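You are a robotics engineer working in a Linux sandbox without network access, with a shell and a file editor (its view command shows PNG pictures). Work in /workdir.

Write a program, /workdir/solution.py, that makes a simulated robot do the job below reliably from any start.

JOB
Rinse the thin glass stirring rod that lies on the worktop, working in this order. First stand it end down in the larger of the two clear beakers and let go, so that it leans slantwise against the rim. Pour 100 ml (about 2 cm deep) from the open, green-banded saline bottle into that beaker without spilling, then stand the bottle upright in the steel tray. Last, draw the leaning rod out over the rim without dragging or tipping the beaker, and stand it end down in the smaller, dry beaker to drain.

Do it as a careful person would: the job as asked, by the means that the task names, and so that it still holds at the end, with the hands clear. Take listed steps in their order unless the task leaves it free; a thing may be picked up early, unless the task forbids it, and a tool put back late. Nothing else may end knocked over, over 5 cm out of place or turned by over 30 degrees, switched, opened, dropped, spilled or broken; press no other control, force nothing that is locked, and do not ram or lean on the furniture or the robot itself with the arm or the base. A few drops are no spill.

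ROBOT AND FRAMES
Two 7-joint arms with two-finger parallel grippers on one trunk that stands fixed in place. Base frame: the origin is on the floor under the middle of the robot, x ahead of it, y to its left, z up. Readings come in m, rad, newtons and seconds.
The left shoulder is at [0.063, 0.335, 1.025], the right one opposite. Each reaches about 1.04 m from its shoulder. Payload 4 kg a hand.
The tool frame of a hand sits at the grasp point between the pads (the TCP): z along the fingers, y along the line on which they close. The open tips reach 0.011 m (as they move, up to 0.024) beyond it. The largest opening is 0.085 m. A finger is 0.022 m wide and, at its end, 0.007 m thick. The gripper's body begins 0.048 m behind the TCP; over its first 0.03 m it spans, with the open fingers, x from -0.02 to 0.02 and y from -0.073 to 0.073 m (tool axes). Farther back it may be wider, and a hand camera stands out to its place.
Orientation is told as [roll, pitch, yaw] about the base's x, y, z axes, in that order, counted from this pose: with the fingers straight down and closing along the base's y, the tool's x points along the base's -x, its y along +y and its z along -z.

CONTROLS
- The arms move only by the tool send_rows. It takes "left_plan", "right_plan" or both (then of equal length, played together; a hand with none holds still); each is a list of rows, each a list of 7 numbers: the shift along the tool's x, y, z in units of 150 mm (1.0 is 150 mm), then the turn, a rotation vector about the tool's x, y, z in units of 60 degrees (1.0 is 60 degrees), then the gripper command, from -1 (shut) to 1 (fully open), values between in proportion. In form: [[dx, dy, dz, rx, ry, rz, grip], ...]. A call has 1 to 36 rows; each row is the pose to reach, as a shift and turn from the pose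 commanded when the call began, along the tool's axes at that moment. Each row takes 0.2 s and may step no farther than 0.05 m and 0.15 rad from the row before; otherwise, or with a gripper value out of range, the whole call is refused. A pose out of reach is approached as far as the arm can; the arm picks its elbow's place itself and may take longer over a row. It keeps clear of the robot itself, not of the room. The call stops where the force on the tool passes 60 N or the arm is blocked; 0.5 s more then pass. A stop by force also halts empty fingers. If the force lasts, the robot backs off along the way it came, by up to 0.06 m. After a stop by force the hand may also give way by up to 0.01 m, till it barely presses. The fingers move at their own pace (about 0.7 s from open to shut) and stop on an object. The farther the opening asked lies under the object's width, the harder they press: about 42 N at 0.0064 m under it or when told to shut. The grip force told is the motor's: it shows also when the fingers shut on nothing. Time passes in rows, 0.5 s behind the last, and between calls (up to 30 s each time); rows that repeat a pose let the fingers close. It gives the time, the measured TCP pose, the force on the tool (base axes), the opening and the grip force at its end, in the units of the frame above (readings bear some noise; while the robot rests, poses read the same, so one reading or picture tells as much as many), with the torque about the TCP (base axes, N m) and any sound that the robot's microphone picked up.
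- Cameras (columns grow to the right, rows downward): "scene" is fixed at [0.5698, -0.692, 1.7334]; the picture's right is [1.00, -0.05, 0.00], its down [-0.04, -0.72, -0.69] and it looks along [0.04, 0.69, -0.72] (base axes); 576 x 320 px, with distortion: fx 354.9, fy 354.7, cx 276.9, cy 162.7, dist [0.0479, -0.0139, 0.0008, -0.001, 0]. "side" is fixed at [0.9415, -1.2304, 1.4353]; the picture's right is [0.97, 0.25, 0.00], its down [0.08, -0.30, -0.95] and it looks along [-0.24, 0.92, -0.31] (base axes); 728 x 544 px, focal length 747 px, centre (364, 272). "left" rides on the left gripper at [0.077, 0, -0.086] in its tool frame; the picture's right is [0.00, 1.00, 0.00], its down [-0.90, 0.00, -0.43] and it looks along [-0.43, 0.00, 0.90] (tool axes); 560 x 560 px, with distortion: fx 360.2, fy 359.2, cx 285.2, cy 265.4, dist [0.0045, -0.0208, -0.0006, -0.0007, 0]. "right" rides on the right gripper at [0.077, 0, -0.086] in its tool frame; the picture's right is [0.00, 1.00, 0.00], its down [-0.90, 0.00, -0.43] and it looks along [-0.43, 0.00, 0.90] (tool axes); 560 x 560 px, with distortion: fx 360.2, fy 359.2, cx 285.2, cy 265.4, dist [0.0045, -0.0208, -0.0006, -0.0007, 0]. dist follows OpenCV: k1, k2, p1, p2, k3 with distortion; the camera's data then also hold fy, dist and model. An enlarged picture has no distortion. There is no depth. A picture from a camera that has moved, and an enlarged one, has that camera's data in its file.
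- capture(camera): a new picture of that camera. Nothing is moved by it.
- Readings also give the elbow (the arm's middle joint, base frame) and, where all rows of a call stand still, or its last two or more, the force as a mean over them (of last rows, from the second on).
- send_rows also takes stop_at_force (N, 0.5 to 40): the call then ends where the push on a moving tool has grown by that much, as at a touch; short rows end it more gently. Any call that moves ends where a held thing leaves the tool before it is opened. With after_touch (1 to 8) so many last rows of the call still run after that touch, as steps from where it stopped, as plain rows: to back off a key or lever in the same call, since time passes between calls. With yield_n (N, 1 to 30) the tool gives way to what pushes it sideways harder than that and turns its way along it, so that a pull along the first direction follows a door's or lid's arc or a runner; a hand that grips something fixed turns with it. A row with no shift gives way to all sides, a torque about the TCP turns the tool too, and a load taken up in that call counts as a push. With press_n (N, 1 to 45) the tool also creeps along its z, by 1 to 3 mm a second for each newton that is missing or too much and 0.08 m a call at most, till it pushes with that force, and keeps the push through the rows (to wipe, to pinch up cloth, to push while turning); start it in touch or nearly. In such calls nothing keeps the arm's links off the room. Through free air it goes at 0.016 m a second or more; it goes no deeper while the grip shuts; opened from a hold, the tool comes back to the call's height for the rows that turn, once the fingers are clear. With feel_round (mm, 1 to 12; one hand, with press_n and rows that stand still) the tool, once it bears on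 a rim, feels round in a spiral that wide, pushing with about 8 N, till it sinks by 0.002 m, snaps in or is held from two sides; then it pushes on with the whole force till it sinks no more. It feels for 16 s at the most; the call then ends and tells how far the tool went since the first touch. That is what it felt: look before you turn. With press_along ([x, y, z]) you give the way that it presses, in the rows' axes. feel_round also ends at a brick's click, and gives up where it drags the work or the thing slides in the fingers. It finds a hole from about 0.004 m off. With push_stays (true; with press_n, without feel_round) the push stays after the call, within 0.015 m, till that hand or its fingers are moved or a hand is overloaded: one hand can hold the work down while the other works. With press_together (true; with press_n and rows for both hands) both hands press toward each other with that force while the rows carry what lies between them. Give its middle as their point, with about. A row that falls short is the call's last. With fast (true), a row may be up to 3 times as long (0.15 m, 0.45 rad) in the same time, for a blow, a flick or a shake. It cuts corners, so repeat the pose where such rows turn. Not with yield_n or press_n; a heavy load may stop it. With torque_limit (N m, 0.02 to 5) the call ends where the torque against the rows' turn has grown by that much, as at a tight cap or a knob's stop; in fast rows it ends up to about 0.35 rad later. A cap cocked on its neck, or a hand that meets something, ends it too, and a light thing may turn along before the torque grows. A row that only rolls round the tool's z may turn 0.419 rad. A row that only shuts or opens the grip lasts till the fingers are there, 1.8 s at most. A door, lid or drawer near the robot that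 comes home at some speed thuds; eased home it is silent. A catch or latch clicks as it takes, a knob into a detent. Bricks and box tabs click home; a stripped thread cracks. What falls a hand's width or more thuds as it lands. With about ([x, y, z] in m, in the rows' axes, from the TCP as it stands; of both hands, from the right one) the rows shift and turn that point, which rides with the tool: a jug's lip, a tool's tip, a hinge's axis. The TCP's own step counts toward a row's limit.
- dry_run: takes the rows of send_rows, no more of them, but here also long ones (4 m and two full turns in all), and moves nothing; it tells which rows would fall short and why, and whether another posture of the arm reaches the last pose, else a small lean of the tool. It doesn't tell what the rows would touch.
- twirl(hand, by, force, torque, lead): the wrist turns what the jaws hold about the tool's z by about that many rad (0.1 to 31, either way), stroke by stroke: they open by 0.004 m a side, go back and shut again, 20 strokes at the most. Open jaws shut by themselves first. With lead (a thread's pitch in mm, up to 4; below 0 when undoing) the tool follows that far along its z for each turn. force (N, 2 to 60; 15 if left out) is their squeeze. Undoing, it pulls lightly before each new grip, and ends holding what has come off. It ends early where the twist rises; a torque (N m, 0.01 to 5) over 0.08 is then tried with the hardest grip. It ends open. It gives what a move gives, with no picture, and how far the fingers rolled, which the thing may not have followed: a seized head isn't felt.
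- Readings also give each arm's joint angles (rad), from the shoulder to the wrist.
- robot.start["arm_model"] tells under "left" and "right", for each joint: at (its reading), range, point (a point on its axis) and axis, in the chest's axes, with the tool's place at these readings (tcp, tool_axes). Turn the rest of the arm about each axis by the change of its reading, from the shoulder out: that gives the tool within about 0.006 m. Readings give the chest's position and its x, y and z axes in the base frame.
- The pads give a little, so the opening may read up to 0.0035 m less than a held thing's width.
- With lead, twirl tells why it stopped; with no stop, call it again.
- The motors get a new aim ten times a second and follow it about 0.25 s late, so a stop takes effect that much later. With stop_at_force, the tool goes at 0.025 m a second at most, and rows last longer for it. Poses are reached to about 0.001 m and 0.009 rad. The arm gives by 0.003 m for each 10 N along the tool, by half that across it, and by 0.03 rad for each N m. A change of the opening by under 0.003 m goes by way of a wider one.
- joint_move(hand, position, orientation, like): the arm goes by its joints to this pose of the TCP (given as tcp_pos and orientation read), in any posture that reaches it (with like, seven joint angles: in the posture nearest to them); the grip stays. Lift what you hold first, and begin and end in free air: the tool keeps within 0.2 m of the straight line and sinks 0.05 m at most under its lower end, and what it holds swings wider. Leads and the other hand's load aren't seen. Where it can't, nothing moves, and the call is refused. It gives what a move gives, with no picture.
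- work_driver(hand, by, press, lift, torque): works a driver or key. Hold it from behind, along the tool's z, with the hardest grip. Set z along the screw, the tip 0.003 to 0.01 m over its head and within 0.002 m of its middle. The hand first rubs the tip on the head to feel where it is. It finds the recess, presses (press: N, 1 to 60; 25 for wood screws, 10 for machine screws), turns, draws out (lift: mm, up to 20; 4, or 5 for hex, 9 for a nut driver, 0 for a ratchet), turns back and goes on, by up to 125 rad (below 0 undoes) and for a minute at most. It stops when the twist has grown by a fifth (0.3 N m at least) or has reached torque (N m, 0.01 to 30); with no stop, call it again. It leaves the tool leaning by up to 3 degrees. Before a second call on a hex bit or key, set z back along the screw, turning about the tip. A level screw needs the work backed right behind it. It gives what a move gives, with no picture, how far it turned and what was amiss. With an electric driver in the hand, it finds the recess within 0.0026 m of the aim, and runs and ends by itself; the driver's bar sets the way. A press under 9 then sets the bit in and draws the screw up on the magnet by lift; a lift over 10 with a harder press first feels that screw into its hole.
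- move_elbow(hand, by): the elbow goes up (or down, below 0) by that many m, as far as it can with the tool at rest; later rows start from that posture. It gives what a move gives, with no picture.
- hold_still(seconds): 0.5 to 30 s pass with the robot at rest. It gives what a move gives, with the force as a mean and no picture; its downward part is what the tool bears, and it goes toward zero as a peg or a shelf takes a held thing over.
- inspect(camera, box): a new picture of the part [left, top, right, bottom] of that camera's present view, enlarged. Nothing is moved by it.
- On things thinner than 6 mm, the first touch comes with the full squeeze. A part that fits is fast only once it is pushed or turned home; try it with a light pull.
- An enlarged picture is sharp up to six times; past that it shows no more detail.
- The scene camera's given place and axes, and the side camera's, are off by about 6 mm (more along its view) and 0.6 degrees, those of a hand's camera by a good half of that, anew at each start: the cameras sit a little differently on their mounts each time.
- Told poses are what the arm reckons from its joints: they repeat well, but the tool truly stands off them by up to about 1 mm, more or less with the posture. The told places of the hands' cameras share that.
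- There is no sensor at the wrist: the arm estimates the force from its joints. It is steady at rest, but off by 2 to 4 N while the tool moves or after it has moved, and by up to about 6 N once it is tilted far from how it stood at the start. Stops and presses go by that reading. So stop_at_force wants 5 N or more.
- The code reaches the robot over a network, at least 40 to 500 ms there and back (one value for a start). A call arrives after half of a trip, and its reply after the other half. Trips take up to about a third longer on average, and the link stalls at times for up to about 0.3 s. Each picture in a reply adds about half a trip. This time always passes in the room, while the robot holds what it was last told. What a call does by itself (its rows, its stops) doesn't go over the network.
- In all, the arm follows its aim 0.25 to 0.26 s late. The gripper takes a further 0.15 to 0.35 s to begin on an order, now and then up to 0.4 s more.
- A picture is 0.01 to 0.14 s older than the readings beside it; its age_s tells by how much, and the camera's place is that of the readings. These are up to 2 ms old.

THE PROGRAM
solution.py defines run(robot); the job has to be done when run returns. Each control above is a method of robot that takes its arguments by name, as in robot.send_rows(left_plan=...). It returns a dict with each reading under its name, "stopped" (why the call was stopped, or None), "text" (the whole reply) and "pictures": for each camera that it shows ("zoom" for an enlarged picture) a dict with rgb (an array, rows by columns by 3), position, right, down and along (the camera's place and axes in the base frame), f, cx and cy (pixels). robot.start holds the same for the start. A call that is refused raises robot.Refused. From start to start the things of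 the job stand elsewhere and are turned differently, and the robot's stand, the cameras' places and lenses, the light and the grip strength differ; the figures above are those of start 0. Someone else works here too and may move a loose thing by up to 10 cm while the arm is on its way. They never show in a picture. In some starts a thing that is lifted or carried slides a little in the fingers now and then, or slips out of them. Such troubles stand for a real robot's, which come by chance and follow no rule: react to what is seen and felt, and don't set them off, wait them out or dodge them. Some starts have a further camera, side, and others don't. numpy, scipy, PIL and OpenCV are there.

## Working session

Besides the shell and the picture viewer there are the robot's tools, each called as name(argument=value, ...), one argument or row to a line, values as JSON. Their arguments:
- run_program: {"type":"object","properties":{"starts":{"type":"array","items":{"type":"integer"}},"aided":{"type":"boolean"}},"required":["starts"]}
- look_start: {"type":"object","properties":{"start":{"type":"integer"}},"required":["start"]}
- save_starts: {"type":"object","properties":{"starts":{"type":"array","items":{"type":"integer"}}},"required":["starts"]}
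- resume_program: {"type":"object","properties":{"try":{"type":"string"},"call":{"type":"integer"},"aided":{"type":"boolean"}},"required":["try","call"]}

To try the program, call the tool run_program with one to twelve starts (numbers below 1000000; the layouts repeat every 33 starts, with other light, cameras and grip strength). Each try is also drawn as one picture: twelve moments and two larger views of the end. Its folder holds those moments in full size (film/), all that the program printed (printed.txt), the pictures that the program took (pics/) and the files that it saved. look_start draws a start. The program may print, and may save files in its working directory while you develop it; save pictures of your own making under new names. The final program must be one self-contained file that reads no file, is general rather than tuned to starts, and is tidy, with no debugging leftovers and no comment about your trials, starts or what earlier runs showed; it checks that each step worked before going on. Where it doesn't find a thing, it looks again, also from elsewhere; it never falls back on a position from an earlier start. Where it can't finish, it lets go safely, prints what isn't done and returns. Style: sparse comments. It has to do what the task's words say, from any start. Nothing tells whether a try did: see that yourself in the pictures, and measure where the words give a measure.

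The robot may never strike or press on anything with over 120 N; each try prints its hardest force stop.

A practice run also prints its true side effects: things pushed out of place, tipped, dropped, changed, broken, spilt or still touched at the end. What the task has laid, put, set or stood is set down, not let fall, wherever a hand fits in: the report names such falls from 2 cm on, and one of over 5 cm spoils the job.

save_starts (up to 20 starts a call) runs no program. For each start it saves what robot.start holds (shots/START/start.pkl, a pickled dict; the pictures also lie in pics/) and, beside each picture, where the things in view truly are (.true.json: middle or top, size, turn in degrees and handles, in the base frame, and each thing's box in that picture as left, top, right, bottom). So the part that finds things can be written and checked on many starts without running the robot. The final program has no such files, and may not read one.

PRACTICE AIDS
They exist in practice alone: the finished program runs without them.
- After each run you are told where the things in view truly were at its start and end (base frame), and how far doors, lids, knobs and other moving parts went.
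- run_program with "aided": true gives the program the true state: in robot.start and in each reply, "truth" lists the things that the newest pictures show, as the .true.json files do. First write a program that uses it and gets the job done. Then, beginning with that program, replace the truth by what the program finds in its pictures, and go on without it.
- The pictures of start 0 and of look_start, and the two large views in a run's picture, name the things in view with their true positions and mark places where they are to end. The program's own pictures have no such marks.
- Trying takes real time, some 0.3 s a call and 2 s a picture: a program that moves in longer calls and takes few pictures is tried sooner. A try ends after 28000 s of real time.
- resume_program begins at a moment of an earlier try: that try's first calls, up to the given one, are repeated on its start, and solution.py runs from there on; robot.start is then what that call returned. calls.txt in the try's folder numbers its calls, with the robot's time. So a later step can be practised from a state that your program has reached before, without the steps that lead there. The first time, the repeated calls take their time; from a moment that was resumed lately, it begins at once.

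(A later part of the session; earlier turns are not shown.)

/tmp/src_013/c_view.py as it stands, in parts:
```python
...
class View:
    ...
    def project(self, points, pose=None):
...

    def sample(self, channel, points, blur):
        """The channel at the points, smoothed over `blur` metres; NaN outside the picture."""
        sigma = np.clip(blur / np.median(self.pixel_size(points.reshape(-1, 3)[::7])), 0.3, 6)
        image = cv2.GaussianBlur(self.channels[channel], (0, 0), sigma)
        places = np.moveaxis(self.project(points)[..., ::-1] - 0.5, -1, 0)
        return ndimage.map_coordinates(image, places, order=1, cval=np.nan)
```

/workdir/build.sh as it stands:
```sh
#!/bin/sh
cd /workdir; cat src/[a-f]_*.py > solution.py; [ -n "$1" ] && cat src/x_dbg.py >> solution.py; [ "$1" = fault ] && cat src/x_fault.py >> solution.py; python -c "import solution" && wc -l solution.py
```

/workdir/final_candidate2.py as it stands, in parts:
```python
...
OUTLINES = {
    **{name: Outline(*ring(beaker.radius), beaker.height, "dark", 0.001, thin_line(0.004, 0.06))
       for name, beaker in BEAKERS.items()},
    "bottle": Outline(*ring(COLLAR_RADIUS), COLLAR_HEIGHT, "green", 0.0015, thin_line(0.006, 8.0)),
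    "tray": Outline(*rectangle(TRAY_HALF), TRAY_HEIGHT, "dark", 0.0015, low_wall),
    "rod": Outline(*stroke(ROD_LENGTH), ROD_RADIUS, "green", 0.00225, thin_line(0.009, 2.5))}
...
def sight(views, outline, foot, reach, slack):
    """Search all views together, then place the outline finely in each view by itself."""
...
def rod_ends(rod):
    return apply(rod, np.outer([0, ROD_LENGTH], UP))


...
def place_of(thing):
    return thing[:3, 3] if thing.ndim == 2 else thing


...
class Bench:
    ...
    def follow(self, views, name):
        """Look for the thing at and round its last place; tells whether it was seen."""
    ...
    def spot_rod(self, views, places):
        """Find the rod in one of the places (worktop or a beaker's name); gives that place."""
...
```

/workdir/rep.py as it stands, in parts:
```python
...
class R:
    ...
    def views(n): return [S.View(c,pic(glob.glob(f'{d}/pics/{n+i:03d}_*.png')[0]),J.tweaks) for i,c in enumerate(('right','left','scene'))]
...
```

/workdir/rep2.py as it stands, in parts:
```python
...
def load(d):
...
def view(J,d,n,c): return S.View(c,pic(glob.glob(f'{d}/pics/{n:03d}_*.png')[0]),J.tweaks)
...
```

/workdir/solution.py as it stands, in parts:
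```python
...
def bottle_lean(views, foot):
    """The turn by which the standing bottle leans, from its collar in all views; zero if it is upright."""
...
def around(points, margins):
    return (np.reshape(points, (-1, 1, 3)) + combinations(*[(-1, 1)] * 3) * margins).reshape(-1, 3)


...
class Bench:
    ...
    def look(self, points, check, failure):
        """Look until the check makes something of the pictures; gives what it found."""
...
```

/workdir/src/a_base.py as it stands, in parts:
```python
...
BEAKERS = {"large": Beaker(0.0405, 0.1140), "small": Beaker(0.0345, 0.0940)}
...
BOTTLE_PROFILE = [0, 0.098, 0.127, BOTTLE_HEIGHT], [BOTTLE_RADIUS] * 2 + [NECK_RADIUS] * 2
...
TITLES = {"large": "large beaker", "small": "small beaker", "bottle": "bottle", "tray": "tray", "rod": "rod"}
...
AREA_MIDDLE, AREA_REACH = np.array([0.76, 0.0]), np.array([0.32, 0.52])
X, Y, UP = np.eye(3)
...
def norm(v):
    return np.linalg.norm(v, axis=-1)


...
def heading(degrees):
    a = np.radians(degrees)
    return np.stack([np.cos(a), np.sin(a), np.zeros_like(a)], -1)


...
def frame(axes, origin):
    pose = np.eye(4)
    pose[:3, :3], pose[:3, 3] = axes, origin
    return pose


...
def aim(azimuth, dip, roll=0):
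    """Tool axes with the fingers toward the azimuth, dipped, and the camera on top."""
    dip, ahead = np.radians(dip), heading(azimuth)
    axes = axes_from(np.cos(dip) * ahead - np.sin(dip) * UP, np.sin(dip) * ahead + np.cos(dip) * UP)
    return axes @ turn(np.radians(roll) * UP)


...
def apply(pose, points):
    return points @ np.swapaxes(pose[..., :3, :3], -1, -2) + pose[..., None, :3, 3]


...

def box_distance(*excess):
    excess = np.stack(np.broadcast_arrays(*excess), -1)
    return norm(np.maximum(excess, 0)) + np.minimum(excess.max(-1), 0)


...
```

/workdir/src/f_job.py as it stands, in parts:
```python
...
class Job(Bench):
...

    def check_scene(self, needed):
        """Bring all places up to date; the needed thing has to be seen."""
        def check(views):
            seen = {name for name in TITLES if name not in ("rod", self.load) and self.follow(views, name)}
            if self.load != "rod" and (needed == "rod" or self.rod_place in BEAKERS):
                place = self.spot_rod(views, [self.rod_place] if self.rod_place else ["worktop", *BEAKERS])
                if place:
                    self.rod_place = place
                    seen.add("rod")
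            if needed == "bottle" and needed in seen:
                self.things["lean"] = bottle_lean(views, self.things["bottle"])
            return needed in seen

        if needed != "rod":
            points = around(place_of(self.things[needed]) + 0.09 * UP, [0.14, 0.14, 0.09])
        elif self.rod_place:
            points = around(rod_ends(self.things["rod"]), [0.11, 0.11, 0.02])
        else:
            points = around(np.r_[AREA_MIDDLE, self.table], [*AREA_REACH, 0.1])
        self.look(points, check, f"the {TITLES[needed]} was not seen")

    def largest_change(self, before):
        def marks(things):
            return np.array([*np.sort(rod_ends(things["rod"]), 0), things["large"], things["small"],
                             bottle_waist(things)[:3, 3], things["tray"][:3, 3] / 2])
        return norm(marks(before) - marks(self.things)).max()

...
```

run_program(
  starts=[30000,30001,30002,30003,30004,30005,30006,30007,30008,30009,30010],
)

```text
start 30000: the program ran to its end; ended at 380 s after 178 calls; force stops 0; side effects: none; picture: runs/028_start30000/film.png
truly, at the start (base frame, m): glass stirring rod middle [0.65, -0.18, 0.873], turned 180.0 degrees; waste beaker middle [0.851, -0.028, 0.927], turned 106.0 degrees; saline bottle middle [0.691, 0.153, 0.941], turned -169.0 degrees; spare steel tray top [0.79, -0.189, 0.873], turned -7.0 degrees; lab beaker middle [0.927, 0.159, 0.917], turned 2.0 degrees
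truly, at the end (base frame, m): glass stirring rod middle [0.93, 0.133, 0.959], turned 57.0 degrees; waste beaker middle [0.851, -0.028, 0.927], turned 106.0 degrees; saline bottle middle [0.789, -0.188, 0.945], turned -165.0 degrees; spare steel tray top [0.79, -0.189, 0.873], turned -7.0 degrees; lab beaker middle [0.927, 0.159, 0.917], turned 2.0 degrees; water dispenser pump middle [0.787, 0.26, 1.075], slid to -0.0 (shut 0.0, open 0.024); measuring cylinder middle [1.02, 0.15, 0.995], turned 180.0 degrees; water dispenser bottle middle [0.8, 0.26, 0.958], turned 180.0 degrees; bottle cap middle [0.92, 0.08, 0.878], turned 180.0 degrees; funnel middle [1.0, -0.05, 0.932], turned 180.0 degrees; spare steel tray middle [0.79, -0.189, 0.879], turned -7.0 degrees; rubber stamp middle [1.02, -0.22, 0.909], turned 180.0 degrees
truly, parts that move: water dispenser pump slides from 0 (shut) to 24 (open) mm: -0 at the start, -0 to -0 on the way, -0 at the end; right checking bench door turns from 0 (shut) to 108 (open) degrees: 0 at the start, 0 to 0 on the way, 0 at the end
Could not pour the saline: the bottle slid in the fingers
In the beaker: 36 ml
In the beaker: 80 ml
In the beaker: 101 ml
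Done

start 30001: the program ran to its end; ended at 271 s after 143 calls; force stops 0; side effects: none; picture: runs/028_start30001/film.png
truly, at the start (base frame, m): glass stirring rod middle [0.65, -0.18, 0.873], turned 180.0 degrees; waste beaker middle [0.814, -0.013, 0.927], turned -159.0 degrees; saline bottle middle [0.727, 0.111, 0.941], turned -77.0 degrees; spare steel tray top [0.791, -0.36, 0.873], turned -96.0 degrees; lab beaker middle [0.852, 0.159, 0.917], turned 177.0 degrees
truly, at the end (base frame, m): glass stirring rod middle [0.852, 0.134, 0.96], turned -11.0 degrees; waste beaker middle [0.814, -0.012, 0.927], turned -159.0 degrees; saline bottle middle [0.792, -0.359, 0.945], turned -76.0 degrees; spare steel tray top [0.791, -0.36, 0.873], turned -96.0 degrees; lab beaker middle [0.852, 0.159, 0.917], turned 177.0 degrees; water dispenser pump middle [0.787, 0.26, 1.075], slid to -0.0 (shut 0.0, open 0.024); water dispenser bottle middle [0.8, 0.26, 0.958], turned 180.0 degrees; measuring cylinder middle [1.02, 0.15, 0.995], turned 180.0 degrees; bottle cap middle [0.92, 0.08, 0.878], turned 180.0 degrees; funnel middle [1.0, -0.05, 0.932], turned 180.0 degrees
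truly, parts that move: water dispenser pump slides from 0 (shut) to 24 (open) mm: -0 at the start, -0 to -0 on the way, -0 at the end; right checking bench door turns from 0 (shut) to 108 (open) degrees: 0 at the start, 0 to 0 on the way, 0 at the end; dial turns from 0 (shut) to 355 (open) degrees: 0 at the start, 0 to 0 on the way, 0 at the end
In the beaker: 53 ml
In the beaker: 94 ml
Done

start 30002: the program ran to its end; ended at 324 s after 161 calls; force stops 0; side effects: waste beaker was pushed out of place; picture: runs/028_start30002/film.png
truly, at the start (base frame, m): glass stirring rod middle [0.65, -0.18, 0.873], turned 180.0 degrees; waste beaker middle [0.603, 0.018, 0.927], turned -1.0 degrees; saline bottle middle [0.617, 0.313, 0.941], turned 36.0 degrees; spare steel tray top [0.753, -0.296, 0.873], turned -86.0 degrees; lab beaker middle [0.836, 0.106, 0.917], turned -16.0 degrees
truly, at the end (base frame, m): glass stirring rod middle [0.85, 0.084, 0.96], turned -9.0 degrees; waste beaker middle [0.654, -0.018, 0.927], turned 65.0 degrees; saline bottle middle [0.755, -0.298, 0.945], turned -24.0 degrees; spare steel tray top [0.753, -0.296, 0.873], turned -86.0 degrees; lab beaker middle [0.836, 0.106, 0.917], turned -16.0 degrees; water dispenser pump middle [0.787, 0.26, 1.075], slid to -0.0 (shut 0.0, open 0.024); water dispenser bottle middle [0.8, 0.26, 0.958], turned 180.0 degrees; bottle cap middle [0.92, 0.08, 0.878], turned 180.0 degrees; measuring cylinder middle [1.02, 0.15, 0.995], turned 180.0 degrees; funnel middle [1.0, -0.05, 0.932], turned 180.0 degrees; rubber stamp middle [1.02, -0.22, 0.909], turned 180.0 degrees
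truly, parts that move: water dispenser pump slides from 0 (shut) to 24 (open) mm: -0 at the start, -0 to -0 on the way, -0 at the end; right checking bench door turns from 0 (shut) to 108 (open) degrees: 0 at the start, 0 to 0 on the way, 0 at the end; dial turns from 0 (shut) to 355 (open) degrees: 0 at the start, 0 to 0 on the way, 0 at the end
In the beaker: 60 ml
In the beaker: 87 ml
In the beaker: 99 ml
Done

start 30003: the program ran to its end; ended at 292 s after 155 calls; force stops 0; side effects: none; picture: runs/028_start30003/film.png
truly, at the start (base frame, m): glass stirring rod middle [0.65, -0.13, 0.873], turned 180.0 degrees; waste beaker middle [0.696, 0.07, 0.927], turned 86.0 degrees; saline bottle middle [0.556, 0.148, 0.941], turned -16.0 degrees; spare steel tray top [0.735, -0.221, 0.873], turned -90.0 degrees; lab beaker middle [0.839, 0.167, 0.917], turned -19.0 degrees
truly, at the end (base frame, m): glass stirring rod middle [0.85, 0.144, 0.96], turned 61.0 degrees; waste beaker middle [0.696, 0.07, 0.927], turned 86.0 degrees; saline bottle middle [0.738, -0.222, 0.945], turned -44.0 degrees; spare steel tray top [0.735, -0.221, 0.873], turned -90.0 degrees; lab beaker middle [0.839, 0.167, 0.917], turned -19.0 degrees; water dispenser pump middle [0.787, 0.31, 1.075], slid to -0.0 (shut 0.0, open 0.024); water dispenser bottle middle [0.8, 0.31, 0.958], turned 180.0 degrees; measuring cylinder middle [1.02, 0.2, 0.995], turned 180.0 degrees; bottle cap middle [0.92, 0.13, 0.878], turned 180.0 degrees; funnel middle [1.0, 0.0, 0.932], turned 180.0 degrees
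truly, parts that move: water dispenser pump slides from 0 (shut) to 24 (open) mm: -0 at the start, -0 to -0 on the way, -0 at the end; right checking bench door turns from 0 (shut) to 108 (open) degrees: 0 at the start, 0 to 0 on the way, 0 at the end
In the beaker: 52 ml
In the beaker: 79 ml
In the beaker: 99 ml
Done

start 30004: the program ran to its end; ended at 353 s after 155 calls; force stops 0; side effects: none; picture: runs/028_start30004/film.png
truly, at the start (base frame, m): glass stirring rod middle [0.65, -0.18, 0.873], turned 180.0 degrees; waste beaker middle [0.714, -0.064, 0.927], turned -176.0 degrees; saline bottle middle [0.602, 0.094, 0.941], turned 11.0 degrees; spare steel tray top [0.85, -0.222, 0.873], turned -90.0 degrees; lab beaker middle [0.818, 0.088, 0.917], turned 153.0 degrees
truly, at the end (base frame, m): glass stirring rod middle [0.811, 0.065, 0.96], turned -31.0 degrees; waste beaker middle [0.714, -0.064, 0.927], turned -176.0 degrees; saline bottle middle [0.85, -0.22, 0.945], turned 22.0 degrees; spare steel tray top [0.85, -0.222, 0.873], turned -90.0 degrees; lab beaker middle [0.818, 0.088, 0.917], turned 153.0 degrees; water dispenser pump middle [0.787, 0.26, 1.075], slid to -0.0 (shut 0.0, open 0.024); water dispenser bottle middle [0.8, 0.26, 0.958], turned 180.0 degrees; bottle cap middle [0.92, 0.08, 0.878], turned 180.0 degrees; measuring cylinder middle [1.02, 0.15, 0.995], turned 180.0 degrees; funnel middle [1.0, -0.05, 0.932], turned 180.0 degrees; spare steel tray middle [0.85, -0.222, 0.879], turned -90.0 degrees
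truly, parts that move: water dispenser pump slides from 0 (shut) to 24 (open) mm: -0 at the start, -0 to -0 on the way, -0 at the end; right checking bench door turns from 0 (shut) to 108 (open) degrees: 0 at the start, 0 to 0 on the way, 0 at the end
In the beaker: 57 ml
In the beaker: 87 ml
In the beaker: 105 ml
Done

start 30005: the program ran to its end; ended at 360 s after 178 calls; force stops 0; side effects: none; picture: runs/028_start30005/film.png
truly, at the start (base frame, m): glass stirring rod middle [0.65, -0.13, 0.873], turned 180.0 degrees; waste beaker middle [0.651, 0.059, 0.927], turned -3.0 degrees; saline bottle middle [0.623, 0.16, 0.941], turned -130.0 degrees; spare steel tray top [0.85, -0.172, 0.873], turned -90.0 degrees; lab beaker middle [0.819, 0.083, 0.917], turned 102.0 degrees
truly, at the end (base frame, m): glass stirring rod middle [0.825, 0.059, 0.958], turned -23.0 degrees; waste beaker middle [0.651, 0.059, 0.927], turned -3.0 degrees; saline bottle middle [0.853, -0.172, 0.945], turned -94.0 degrees; spare steel tray top [0.85, -0.172, 0.873], turned -90.0 degrees; lab beaker middle [0.819, 0.083, 0.917], turned 102.0 degrees; water dispenser pump middle [0.787, 0.31, 1.075], slid to -0.0 (shut 0.0, open 0.024); water dispenser bottle middle [0.8, 0.31, 0.958], turned 180.0 degrees; bottle cap middle [0.92, 0.13, 0.878], turned 180.0 degrees; measuring cylinder middle [1.02, 0.2, 0.995], turned 180.0 degrees; funnel middle [1.0, 0.0, 0.932], turned 180.0 degrees; spare steel tray middle [0.85, -0.172, 0.879], turned -90.0 degrees; rubber stamp middle [1.02, -0.17, 0.909], turned 180.0 degrees
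truly, parts that move: water dispenser pump slides from 0 (shut) to 24 (open) mm: -0 at the start, -0 to -0 on the way, -0 at the end; right checking bench door turns from 0 (shut) to 108 (open) degrees: 0 at the start, 0 to 0 on the way, 0 at the end
Could not pour the saline: the bottle slid in the fingers
In the beaker: 44 ml
In the beaker: 83 ml
In the beaker: 95 ml
Done

start 30006: the program ran to its end; ended at 275 s after 143 calls; force stops 0; side effects: none; picture: runs/028_start30006/film.png
truly, at the start (base frame, m): glass stirring rod middle [0.7, -0.23, 0.873], turned 180.0 degrees; waste beaker middle [0.614, 0.031, 0.927], turned 21.0 degrees; saline bottle middle [0.76, 0.059, 0.941], turned -49.0 degrees; spare steel tray top [0.855, -0.307, 0.873], turned 89.0 degrees; lab beaker middle [0.872, 0.083, 0.917], turned 13.0 degrees
truly, at the end (base frame, m): glass stirring rod middle [0.886, 0.062, 0.96], turned -11.0 degrees; waste beaker middle [0.614, 0.031, 0.927], turned 21.0 degrees; saline bottle middle [0.856, -0.305, 0.945], turned -85.0 degrees; spare steel tray top [0.855, -0.307, 0.873], turned 89.0 degrees; lab beaker middle [0.872, 0.083, 0.917], turned 13.0 degrees; water dispenser pump middle [0.837, 0.21, 1.075], slid to -0.0 (shut 0.0, open 0.024); water dispenser bottle middle [0.85, 0.21, 0.958], turned 180.0 degrees; bottle cap middle [0.97, 0.03, 0.878], turned 180.0 degrees; measuring cylinder middle [1.07, 0.1, 0.995], turned 180.0 degrees; funnel middle [1.05, -0.1, 0.932], turned 180.0 degrees; spare steel tray middle [0.855, -0.307, 0.879], turned 89.0 degrees; rubber stamp middle [1.07, -0.27, 0.909], turned 180.0 degrees
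truly, parts that move: water dispenser pump slides from 0 (shut) to 24 (open) mm: -0 at the start, -0 to -0 on the way, -0 at the end; right checking bench door turns from 0 (shut) to 108 (open) degrees: 0 at the start, 0 to 0 on the way, 0 at the end; dial turns from 0 (shut) to 355 (open) degrees: 0 at the start, 0 to 0 on the way, 0 at the end
In the beaker: 49 ml
In the beaker: 96 ml
Done

start 30007: the program ran to its end; ended at 292 s after 141 calls; force stops 0; side effects: none; picture: runs/028_start30007/film.png
truly, at the start (base frame, m): glass stirring rod middle [0.65, -0.23, 0.873], turned 180.0 degrees; waste beaker middle [0.613, -0.053, 0.927], turned 24.0 degrees; saline bottle middle [0.642, 0.216, 0.941], turned 18.0 degrees; spare steel tray top [0.78, -0.148, 0.873], turned -90.0 degrees; lab beaker middle [0.702, 0.062, 0.917], turned -75.0 degrees
truly, at the end (base frame, m): glass stirring rod middle [0.709, 0.036, 0.959], turned -40.0 degrees; waste beaker middle [0.613, -0.053, 0.927], turned 24.0 degrees; saline bottle middle [0.78, -0.15, 0.945], turned 18.0 degrees; spare steel tray top [0.78, -0.148, 0.873], turned -90.0 degrees; lab beaker middle [0.702, 0.062, 0.917], turned -75.0 degrees; water dispenser pump middle [0.787, 0.21, 1.075], slid to -0.0 (shut 0.0, open 0.024); water dispenser bottle middle [0.8, 0.21, 0.958], turned 180.0 degrees; spare steel tray middle [0.78, -0.148, 0.879], turned -90.0 degrees; bottle cap middle [0.92, 0.03, 0.878], turned 180.0 degrees; measuring cylinder middle [1.02, 0.1, 0.995], turned 180.0 degrees
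truly, parts that move: water dispenser pump slides from 0 (shut) to 24 (open) mm: -0 at the start, -0 to -0 on the way, -0 at the end; right checking bench door turns from 0 (shut) to 108 (open) degrees: 0 at the start, 0 to 0 on the way, 0 at the end
In the beaker: 75 ml
In the beaker: 100 ml
Done

start 30008: the program ran to its end; ended at 319 s after 155 calls; force stops 0; side effects: none; picture: runs/028_start30008/film.png
truly, at the start (base frame, m): glass stirring rod middle [0.7, -0.18, 0.873], turned 180.0 degrees; waste beaker middle [0.686, 0.008, 0.927], turned 127.0 degrees; saline bottle middle [0.717, 0.327, 0.941], turned 41.0 degrees; spare steel tray top [0.878, -0.195, 0.873], turned 179.0 degrees; lab beaker middle [0.87, 0.107, 0.917], turned -82.0 degrees
truly, at the end (base frame, m): glass stirring rod middle [0.882, 0.084, 0.959], turned -13.0 degrees; waste beaker middle [0.686, 0.008, 0.927], turned 127.0 degrees; saline bottle middle [0.877, -0.196, 0.945], turned 39.0 degrees; spare steel tray top [0.878, -0.195, 0.873], turned 179.0 degrees; lab beaker middle [0.87, 0.107, 0.917], turned -82.0 degrees; water dispenser pump middle [0.837, 0.26, 1.075], slid to -0.0 (shut 0.0, open 0.024); water dispenser bottle middle [0.85, 0.26, 0.958], turned 180.0 degrees; bottle cap middle [0.97, 0.08, 0.878], turned 180.0 degrees; measuring cylinder middle [1.07, 0.15, 0.995], turned 180.0 degrees; funnel middle [1.05, -0.05, 0.932], turned 180.0 degrees; spare steel tray middle [0.878, -0.195, 0.879], turned 179.0 degrees
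truly, parts that move: water dispenser pump slides from 0 (shut) to 24 (open) mm: -0 at the start, -0 to -0 on the way, -0 at the end; right checking bench door turns from 0 (shut) to 108 (open) degrees: 0 at the start, 0 to 0 on the way, 0 at the end
In the beaker: 57 ml
In the beaker: 84 ml
In the beaker: 106 ml
Done

start 30009: the program ran to its end; ended at 280 s after 143 calls; force stops 0; side effects: none; picture: runs/028_start30009/film.png
truly, at the start (base frame, m): glass stirring rod middle [0.65, -0.18, 0.873], turned 180.0 degrees; waste beaker middle [0.686, 0.112, 0.927], turned -56.0 degrees; saline bottle middle [0.572, 0.078, 0.941], turned -66.0 degrees; spare steel tray top [0.804, -0.156, 0.873], turned -176.0 degrees; lab beaker middle [0.841, 0.133, 0.917], turned 167.0 degrees
truly, at the end (base frame, m): glass stirring rod middle [0.85, 0.112, 0.96], turned 50.0 degrees; waste beaker middle [0.686, 0.112, 0.927], turned -56.0 degrees; saline bottle middle [0.806, -0.158, 0.945], turned -38.0 degrees; spare steel tray top [0.804, -0.156, 0.873], turned -176.0 degrees; lab beaker middle [0.841, 0.133, 0.917], turned 167.0 degrees; water dispenser pump middle [0.787, 0.26, 1.075], slid to -0.0 (shut 0.0, open 0.024); water dispenser bottle middle [0.8, 0.26, 0.958], turned 180.0 degrees; bottle cap middle [0.92, 0.08, 0.878], turned 180.0 degrees; measuring cylinder middle [1.02, 0.15, 0.995], turned 180.0 degrees; funnel middle [1.0, -0.05, 0.932], turned 180.0 degrees; spare steel tray middle [0.804, -0.156, 0.879], turned -176.0 degrees; rubber stamp middle [1.02, -0.22, 0.909], turned 180.0 degrees
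truly, parts that move: water dispenser pump slides from 0 (shut) to 24 (open) mm: -0 at the start, -0 to -0 on the way, -0 at the end; right checking bench door turns from 0 (shut) to 108 (open) degrees: 0 at the start, 0 to 0 on the way, 0 at the end
In the beaker: 63 ml
In the beaker: 94 ml
Done

start 30010: the program ran to its end; ended at 296 s after 155 calls; force stops 0; side effects: none; picture: runs/028_start30010/film.png
truly, at the start (base frame, m): glass stirring rod middle [0.7, -0.13, 0.873], turned 180.0 degrees; waste beaker middle [0.786, 0.06, 0.927], turned -10.0 degrees; saline bottle middle [0.659, 0.205, 0.941], turned -117.0 degrees; spare steel tray top [0.817, -0.164, 0.873], turned -68.0 degrees; lab beaker middle [0.885, 0.173, 0.917], turned -123.0 degrees
truly, at the end (base frame, m): glass stirring rod middle [0.879, 0.148, 0.959], turned -40.0 degrees; waste beaker middle [0.784, 0.062, 0.927], turned -9.0 degrees; saline bottle middle [0.82, -0.163, 0.945], turned -117.0 degrees; spare steel tray top [0.817, -0.164, 0.873], turned -68.0 degrees; lab beaker middle [0.885, 0.173, 0.917], turned -123.0 degrees; water dispenser pump middle [0.837, 0.31, 1.075], slid to -0.0 (shut 0.0, open 0.024); water dispenser bottle middle [0.85, 0.31, 0.958], turned 180.0 degrees; bottle cap middle [0.97, 0.13, 0.878], turned 180.0 degrees; measuring cylinder middle [1.07, 0.2, 0.995], turned 180.0 degrees; funnel middle [1.05, 0.0, 0.932], turned 180.0 degrees; spare steel tray middle [0.817, -0.164, 0.879], turned -68.0 degrees
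truly, parts that move: water dispenser pump slides from 0 (shut) to 24 (open) mm: -0 at the start, -0 to -0 on the way, -0 at the end; right checking bench door turns from 0 (shut) to 108 (open) degrees: 0 at the start, 0 to 0 on the way, 0 at the end
In the beaker: 49 ml
In the beaker: 93 ml
In the beaker: 97 ml
Done
```

```bash
cd /workdir && cat > sheet.py <<'E'
import sys,glob,json
from PIL import Image, ImageDraw
d=glob.glob(f'runs/*_start{sys.argv[1]}')[-1]+'/pics/'
fs=sorted(glob.glob(d+'*.png'))
sel=sys.argv[2]
if sel=='scene':
    p0=json.load(open(d+'000_scene.json'))['position']
    fs=[f for f in fs if 'zoom' in f and max(abs(a-b) for a,b in zip(json.load(open(f[:-3]+'json'))['position'],p0))<.001][3:]
else: fs=[glob.glob(d+'%03d_*.png'%n)[0] for n in eval(sel)]
cols,s=int(sys.argv[3]),int(sys.argv[4])
ims=[]
for f in fs:
    im=Image.open(f).convert('RGB'); im.thumbnail((s,s)); ImageDraw.Draw(im).text((2,2),f.split('/')[-1][:-4],fill=(255,0,0)); ims.append(im)
h=max(i.size[1] for i in ims)
S=Image.new('RGB',(cols*s,(len(fs)+cols-1)//cols*h))
for i,im in enumerate(ims): S.paste(im,((i%cols)*s,(i//cols)*h))
S.save('v/a.png')
E
python sheet.py 30002 scene 5 300
```

```text
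(no output)
```

View /workdir/v/a.png

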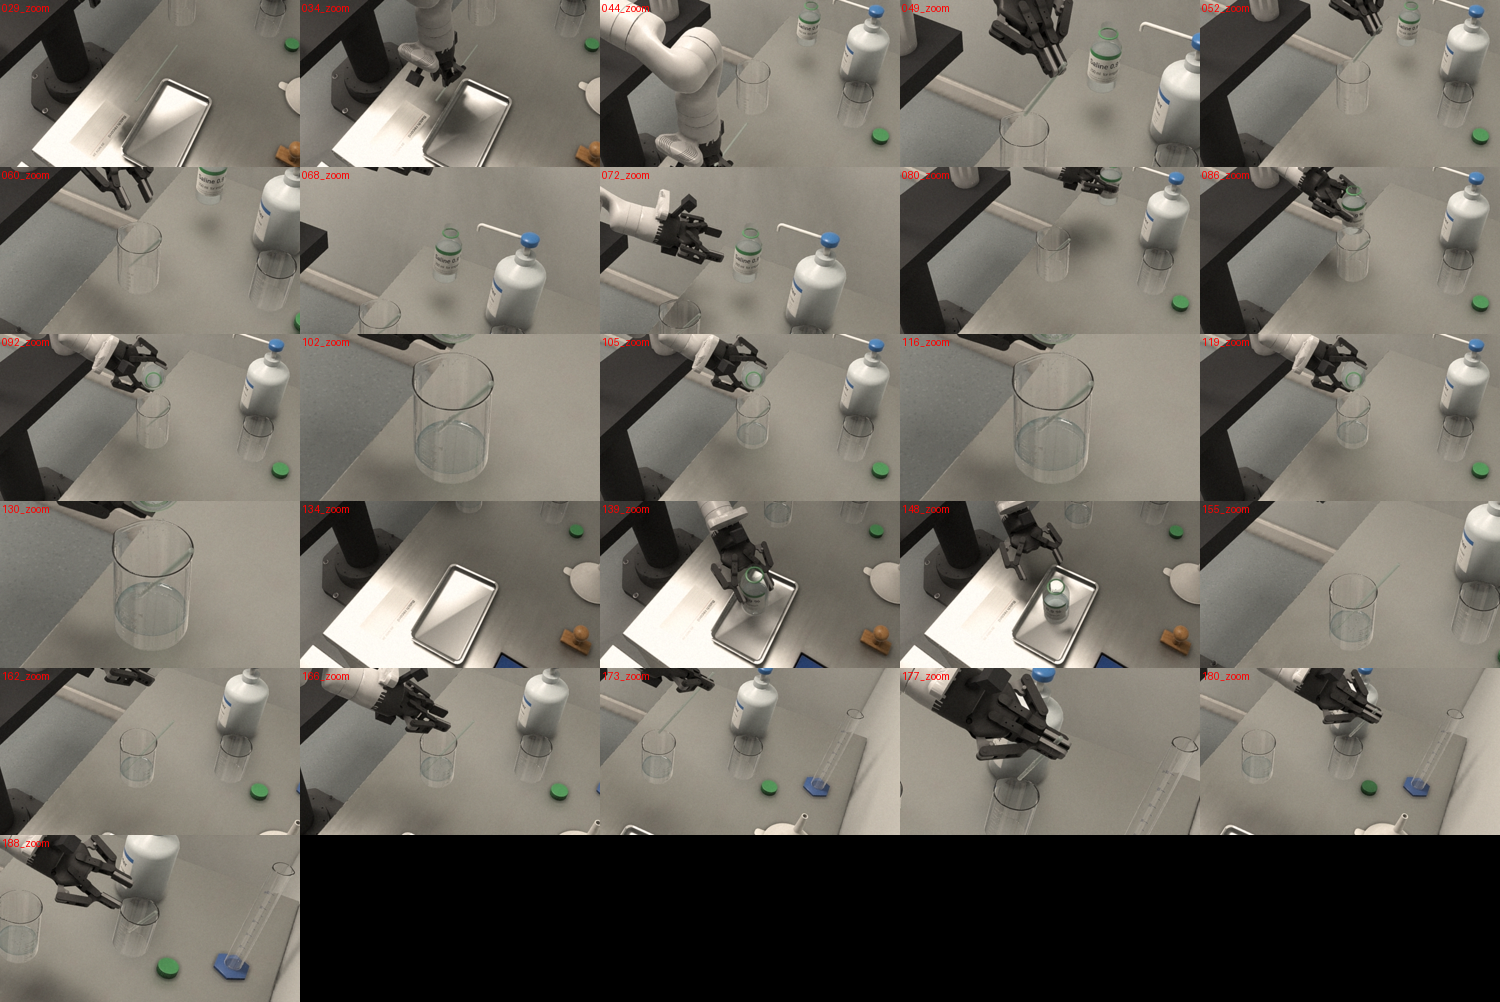

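```bash
cd /workdir && python sheet.py 30002 '[132,133,138,147,154,146]' 3 500; sed -n 105,135p runs/028_start30002/calls.txt | tr '\n' ';'; sed -n '/def rehearse/,/^    def [a-z_]*(self.*pose/p' src/b_arm.py | head -80
```

```text
105 238.9 s capture;106 239.1 s inspect;107 239.4 s inspect;108 242.6 s send_rows;109 242.7 s capture;110 242.9 s inspect;111 243.1 s inspect;112 250.3 s send_rows;113 250.4 s capture;114 251.0 s capture;115 251.2 s inspect;116 251.4 s inspect;117 253.8 s send_rows;118 254.9 s send_rows;119 259.2 s send_rows;120 260.8 s send_rows;121 262.6 s send_rows;122 262.8 s capture;123 263.0 s inspect;124 263.2 s inspect;125 267.3 s send_rows;126 277.5 s joint_move;127 279.1 s send_rows;128 279.2 s capture;129 279.4 s inspect;130 279.6 s inspect;131 282.5 s send_rows;132 291.2 s joint_move;133 292.0 s send_rows;134 292.2 s capture;135 292.4 s inspect;    def rehearse(self, q, paths, obstacles):
        """Follow the paths from the postures; gives a cost for each, and the end postures."""
        poses = densify(paths, 0.03, 0.1)
        margin, gap = np.full((2, len(q)), np.inf)
        miss, jump = np.zeros((2, len(q)))
        for k in range(poses.shape[1]):
            before, q = q, self.solve(q, poses[:, k], 2)
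            tool, points, _ = self.forward(q)
            forearm = np.linspace(points[:, 3], points[:, 5], 6)
            gap = np.min([gap] + [o(forearm).min(0) - 0.055 for o in obstacles], 0)
            margin = np.minimum(margin, np.minimum(q - self.limits[0], self.limits[1] - q).min(1))
            miss = np.maximum(miss, np.abs(tool - poses[:, k]).max((1, 2)))
            jump = np.maximum(jump, np.abs(q - before).max(1))
        cost = gap_cost(margin, 0.03, 0.6) + gap_cost(gap, 0.01, 0.06) + 3 * np.maximum(jump - 0.25, 0)
        return np.where(miss < 0.005, cost, np.inf), q

    def as_obstacles(self):
        tool, points, _ = (a[0] for a in self.forward(self.joints[None]))
        return [capsule(points[1], points[3], 0.07), capsule(points[3], points[5], 0.07),
                capsule(points[5], backed(tool, 0.05)[:3, 3], 0.1)]

    def call(self, control, **arguments):
        try:
            reply = getattr(self.robot, control)(**arguments)
        except self.robot.Refused as refusal:
            raise Trouble(f"{control} was refused: {refusal}") from refusal
        self.readings.update(reply)
        return reply

    def send(self, shifts, spins, **options):
        grip = np.full(len(shifts), 2 * self.opening / FULL_OPENING - 1)
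        rows = np.c_[shifts / 0.15, spins / np.radians(60), grip].tolist()
        return self.call("send_rows", **{self.name + "_plan": rows}, **options)["stopped"]

    def move(self, *keys, step=0.03, angle=0.1):
        poses = densify([self.pose, *keys], step, angle)[1:]
        for part in np.array_split(poses, -(-len(poses) // 36)):
            stopped = self.send(*difference(self.pose, part))
            if stopped:
                raise Trouble(f"the {self.name} arm stopped: {stopped}")
            shift, spin = difference(self.pose, part[-1])
            if norm(shift) > 0.01 or norm(spin) > 0.04:
                raise Trouble(f"the {self.name} arm fell short of its aim")

    def lower_to_touch(self, depth, force=6.0):
        poses = densify([self.pose, shifted(self.pose, -depth * UP)], max(0.0015, depth / 35), 1)
        return bool(self.send(*difference(self.pose, poses[1:]), stop_at_force=force))

    def grip(self, opening):
        self.opening = opening
        self.send(*np.zeros((2, 3, 3)))

    def wait(self, seconds):
        self.call("hold_still", seconds=seconds)

    def swing(self, pose, posture=None):
```

View /workdir/v/a.png

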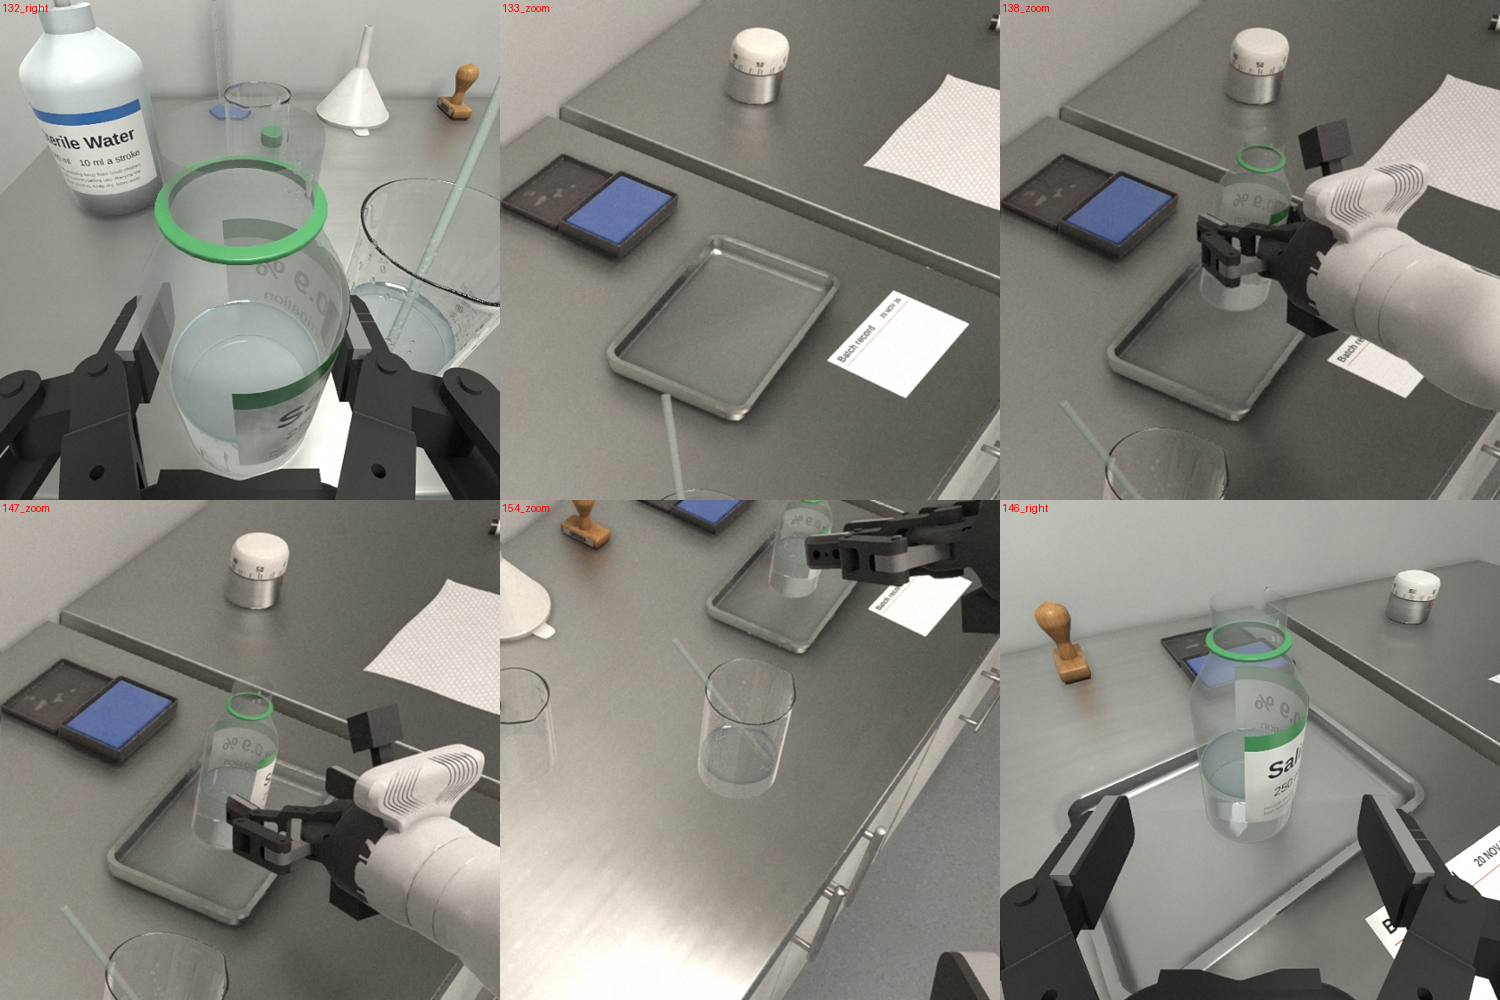

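save_starts(
  starts=[30002],
)

```text
shots/30002: start.pkl, pics/000_scene.true.json, pics/000_right.true.json, pics/000_left.true.json, pics/000_side.true.json
```

```bash
cd /workdir && cat > t2.py <<'E'
import numpy as np, solution as S
from rep2 import *
d='runs/028_start30002'; J=load(d)
print({n:S.place_of(v) for n,v in J.things.items() if n!='clutter'})
V=lambda n:[view(J,d,n+i,c) for i,c in enumerate(('right','left','scene'))]
J.weights['rod']=0; J.spot_rod(V(58),['large'])
for n in (84,117,132,137):
    vs=V(n); old=J.things['large']
    for reach in (.002,.13): print(n,reach,[(round(s.score,2),s.place[:2]) for s in S.sight(vs,S.OUTLINES['large'],old,reach,.003)])
    print('  ',[(name,J.follow(vs,name),S.place_of(J.things[name])) for name in ('large','small','tray')],J.spot_rod(vs,['large']),S.rod_ends(J.things['rod']).ravel())
    if n==132: T=dict(J.things)
t0,t1=[view(J,d,n,'right').told@np.linalg.inv(J.mounts['right']) for n in (132,137)]
print(t0[:3,2:].T,t1[:3,2:].T)
E
python t2.py
```

```text
{'lean': array([0., 0., 0.]), 'large': array([0.603, 0.019, 0.868]), 'small': array([0.836, 0.107, 0.868]), 'bottle': array([0.615, 0.313, 0.868]), 'tray': array([ 0.752, -0.293,  0.868]), 'rod': array([ 0.649, -0.277,  0.871])}
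84 0.002 [(0.45, array([0.605, 0.019])), (0.61, array([0.604, 0.019])), (0.62, array([0.603, 0.02 ]))]
84 0.13 [(0.45, array([0.604, 0.019])), (0.61, array([0.604, 0.019])), (0.62, array([0.603, 0.02 ]))]
   [('large', True, array([0.603, 0.019, 0.868])), ('small', True, array([0.836, 0.107, 0.868])), ('tray', True, array([ 0.752, -0.293,  0.868]))] large [ 0.574  0.037  0.873  0.667 -0.018  1.041]
117 0.002 [(0.25, array([0.605, 0.023])), (0.54, array([0.604, 0.019])), (0.68, array([0.603, 0.02 ]))]
117 0.13 [(0.25, array([0.605, 0.023])), (0.54, array([0.604, 0.019])), (0.68, array([0.603, 0.02 ]))]
   [('large', True, array([0.603, 0.019, 0.868])), ('small', True, array([0.836, 0.107, 0.868])), ('tray', True, array([ 0.752, -0.293,  0.868]))] large [ 0.574  0.037  0.873  0.667 -0.018  1.041]
132 0.002 [(0.45, array([0.605, 0.019])), (0.04, array([0.604, 0.015])), (0.0, array([0.596, 0.012]))]
132 0.13 [(0.62, array([0.622, 0.118])), (0.0, array([0.618, 0.112])), (0.0, array([0.618, 0.112]))]
   [('large', True, array([0.622, 0.118, 0.868])), ('small', True, array([0.836, 0.107, 0.868])), ('tray', True, array([ 0.752, -0.293,  0.868]))] None [ 0.574  0.037  0.873  0.667 -0.018  1.041]
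137 0.002 [(0.0, array([0.615, 0.11 ])), (0.0, array([0.615, 0.11 ])), (0.0, array([0.615, 0.11 ]))]
137 0.13 [(0.0, array([ 0.647, -0.018])), (0.31, array([ 0.654, -0.016])), (0.0, array([ 0.647, -0.018]))]
   [('large', False, array([0.622, 0.118, 0.868])), ('small', False, array([0.836, 0.107, 0.868])), ('tray', True, array([ 0.752, -0.293,  0.868]))] None [ 0.574  0.037  0.873  0.667 -0.018  1.041]
[[ 0.951  0.002 -0.309]
 [ 0.548  0.116  0.985]] [[ 0.822 -0.482 -0.303]
 [ 0.751 -0.292  0.983]]
```

```bash
cd /workdir && cat > sub.py <<'E'
def sub(p,*pairs):
    s=open(p).read()
    for a,b in pairs:
        assert s.count(a)==1,(p,a,s.count(a)); s=s.replace(a,b)
    open(p,'w').write(s)
E
python - <<'E'
from sub import sub
sub('src/c_view.py',('''    def sample(self, channel''','''    def blank(self, points):
        """Leave out the part of the picture that the points span."""
        mask = cv2.fillConvexPoly(np.zeros(self.size[::-1]), cv2.convexHull(self.project(points).astype(np.int32)), 1)
        self.channels = {name: np.where(mask, np.float32("nan"), image) for name, image in self.channels.items()}

    def sample(self, channel'''))
sub('src/a_base.py',('''def box_distance(''','''def bottle_outline(bottle):
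    circles = [(radius + 0.003) * heading(range(0, 360, 15)) + z * UP for z, radius in zip(*BOTTLE_PROFILE)]
    return apply(bottle, np.concatenate(circles))


def box_distance('''))
s=open('src/f_job.py').read()
a=s.index('    def check_scene'); b=s.index('    def largest_change')
s=s[:a]+'''    def region(self, name):
        if name != "rod":
            return around(place_of(self.things[name]) + 0.09 * UP, [0.14, 0.14, 0.09])
        if self.rod_place:
            return around(rod_ends(self.things["rod"]), [0.11, 0.11, 0.02])
        return around(np.r_[AREA_MIDDLE, self.table], [*AREA_REACH, 0.1])

    def look_for(self, needed, others=()):
        def check(views):
            if self.load == "bottle":  # close by, its circles pass for a beaker's rim
                views[0].blank(bottle_outline(self.worker.pose @ self.held))
            seen = {name for name in (needed, *others) if name != "rod" and self.follow(views, name)}
            if self.load != "rod" and (needed == "rod" or self.rod_place in BEAKERS):
                place = self.spot_rod(views, [self.rod_place] if self.rod_place else ["worktop", *BEAKERS])
                if place:
                    self.rod_place = place
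                    seen.add("rod")
            if needed == "bottle" and needed in seen:
                self.things["lean"] = bottle_lean(views, self.things["bottle"])
            return needed in seen

        self.look(self.region(needed), check, f"the {TITLES[needed]} was not seen")

    def check_scene(self, needed):
        """Bring all places up to date; the needed thing has to be seen, and so has what seems to have moved."""
        others = {name: place_of(self.things[name]) for name in TITLES if name not in (needed, "rod", self.load)}
        self.look_for(needed, others)
        for name, place in others.items():
            if norm(place_of(self.things[name]) - place) > 0.02:
                self.look_for(name)

'''+s[b:]
open('src/f_job.py','w').write(s)
E
./build.sh; awk 'length>120' solution.py; python - <<'E'
import re
s=open('/workdir/t2.py').read()
s=s.replace("vs=V(n); old","vs=V(n); vs[0].blank(S.bottle_outline(vs[0].told@np.linalg.inv(J.mounts['right'])@np.linalg.inv(S.frame(S.aim(0,18),.072*S.UP)))); old").replace("(84,117,132,137)","(84,132,137)")
open('/workdir/t2.py','w').write(s)
E
python t2.py | cut -c1-200; cat > fm.py <<'E'
import pickle,glob,sys,numpy as np
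N={'large':'waste beaker','small':'lab beaker','tray':'spare steel tray'}
n=0
for f in sorted(sum((glob.glob(f'runs/{a}/log.pkl') for a in sys.argv[1:]),[])):
    L=pickle.load(open(f,'rb')); T={}; out={}; n+=1
    for i,e in enumerate(L):
        for t in e[3] or []:
            if 'centre' in t: T[t['name']]=np.array(t['centre'][:2])
        for k,nm in N.items():
            if k in e[5] and nm in T:
                p=e[5][k]; p=p[:2,3] if p.ndim==2 else p[:2]; d=np.linalg.norm(p-T[nm])
                if d>.012: out.setdefault(k,[]).append((i,int(d*1000)))
    if out: print(f.split('/')[1],{k:(v[0],v[-1]) for k,v in out.items()},open(f[:-7]+'printed.txt').readline().strip()[:30])
print(n)
E
python fm.py '017_*' '02[0-7]_*'
```

```text
1541 solution.py
{'lean': array([0., 0., 0.]), 'large': array([0.603, 0.019, 0.868]), 'small': array([0.836, 0.107, 0.868]), 'bottle': array([0.615, 0.313, 0.868]), 'tray': array([ 0.752, -0.293,  0.868]), 'rod': arra
84 0.002 [(0.4, array([0.604, 0.018])), (0.61, array([0.604, 0.019])), (0.62, array([0.603, 0.02 ]))]
84 0.13 [(0.4, array([0.604, 0.018])), (0.61, array([0.604, 0.019])), (0.62, array([0.603, 0.02 ]))]
   [('large', True, array([0.603, 0.019, 0.868])), ('small', True, array([0.836, 0.107, 0.868])), ('tray', True, array([ 0.752, -0.293,  0.868]))] large [ 0.574  0.037  0.873  0.667 -0.018  1.041]
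132 0.002 [(0.4, array([0.604, 0.018])), (0.04, array([0.604, 0.015])), (0.0, array([0.596, 0.012]))]
132 0.13 [(0.4, array([0.604, 0.018])), (0.04, array([0.604, 0.015])), (0.0, array([0.6  , 0.014]))]
   [('large', True, array([0.603, 0.019, 0.868])), ('small', True, array([0.836, 0.107, 0.868])), ('tray', True, array([ 0.752, -0.293,  0.868]))] large [ 0.574  0.037  0.873  0.667 -0.018  1.041]
137 0.002 [(0.0, array([0.596, 0.012])), (0.02, array([0.599, 0.017])), (0.0, array([0.596, 0.012]))]
137 0.13 [(0.0, array([ 0.648, -0.02 ])), (0.3, array([ 0.654, -0.016])), (0.02, array([ 0.653, -0.022]))]
   [('large', False, array([0.603, 0.019, 0.868])), ('small', False, array([0.836, 0.107, 0.868])), ('tray', True, array([ 0.752, -0.293,  0.868]))] None [ 0.574  0.037  0.873  0.667 -0.018  1.041]
[[ 0.951  0.002 -0.309]
 [ 0.548  0.116  0.985]] [[ 0.822 -0.482 -0.303]
 [ 0.751 -0.292  0.983]]
017_start215 {'tray': ((66, 13), (91, 13))} In the beaker: 57 ml
026_start425 {'large': ((47, 18), (78, 13))} HARNESS lean
027_start429 {'tray': ((37, 115), (39, 115))} HARNESS 270
027_start437 {'large': ((75, 100), (84, 100))} HARNESS 135
57
```

```bash
cd /workdir && python - <<'E'
import glob,cv2,numpy as np
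ims=[]
for n in (30000,30005):
    fs=[];prev=-9
    for f in sorted(glob.glob(f'runs/028_start{n}/pics/*_right.png')+glob.glob(f'runs/028_start{n}/pics/*_left.png')):
        im=cv2.imread(f).astype(float); g=im[...,1]-(im[...,0]+im[...,2])/2; k=int(f.split('/')[-1][:3])
        if (g>30).sum()>3000:
            if k-prev>14: fs.append(f)
            prev=k
    print(fs); ims+=[cv2.resize(cv2.imread(f),(320,320)) for f in fs[:2]]
cv2.imwrite('v/a.png',np.hstack(ims))
E
cp solution.py final_candidate2.py
```

```text
['runs/028_start30000/pics/078_right.png', 'runs/028_start30000/pics/104_right.png']
['runs/028_start30005/pics/078_left.png', 'runs/028_start30005/pics/097_left.png']
```

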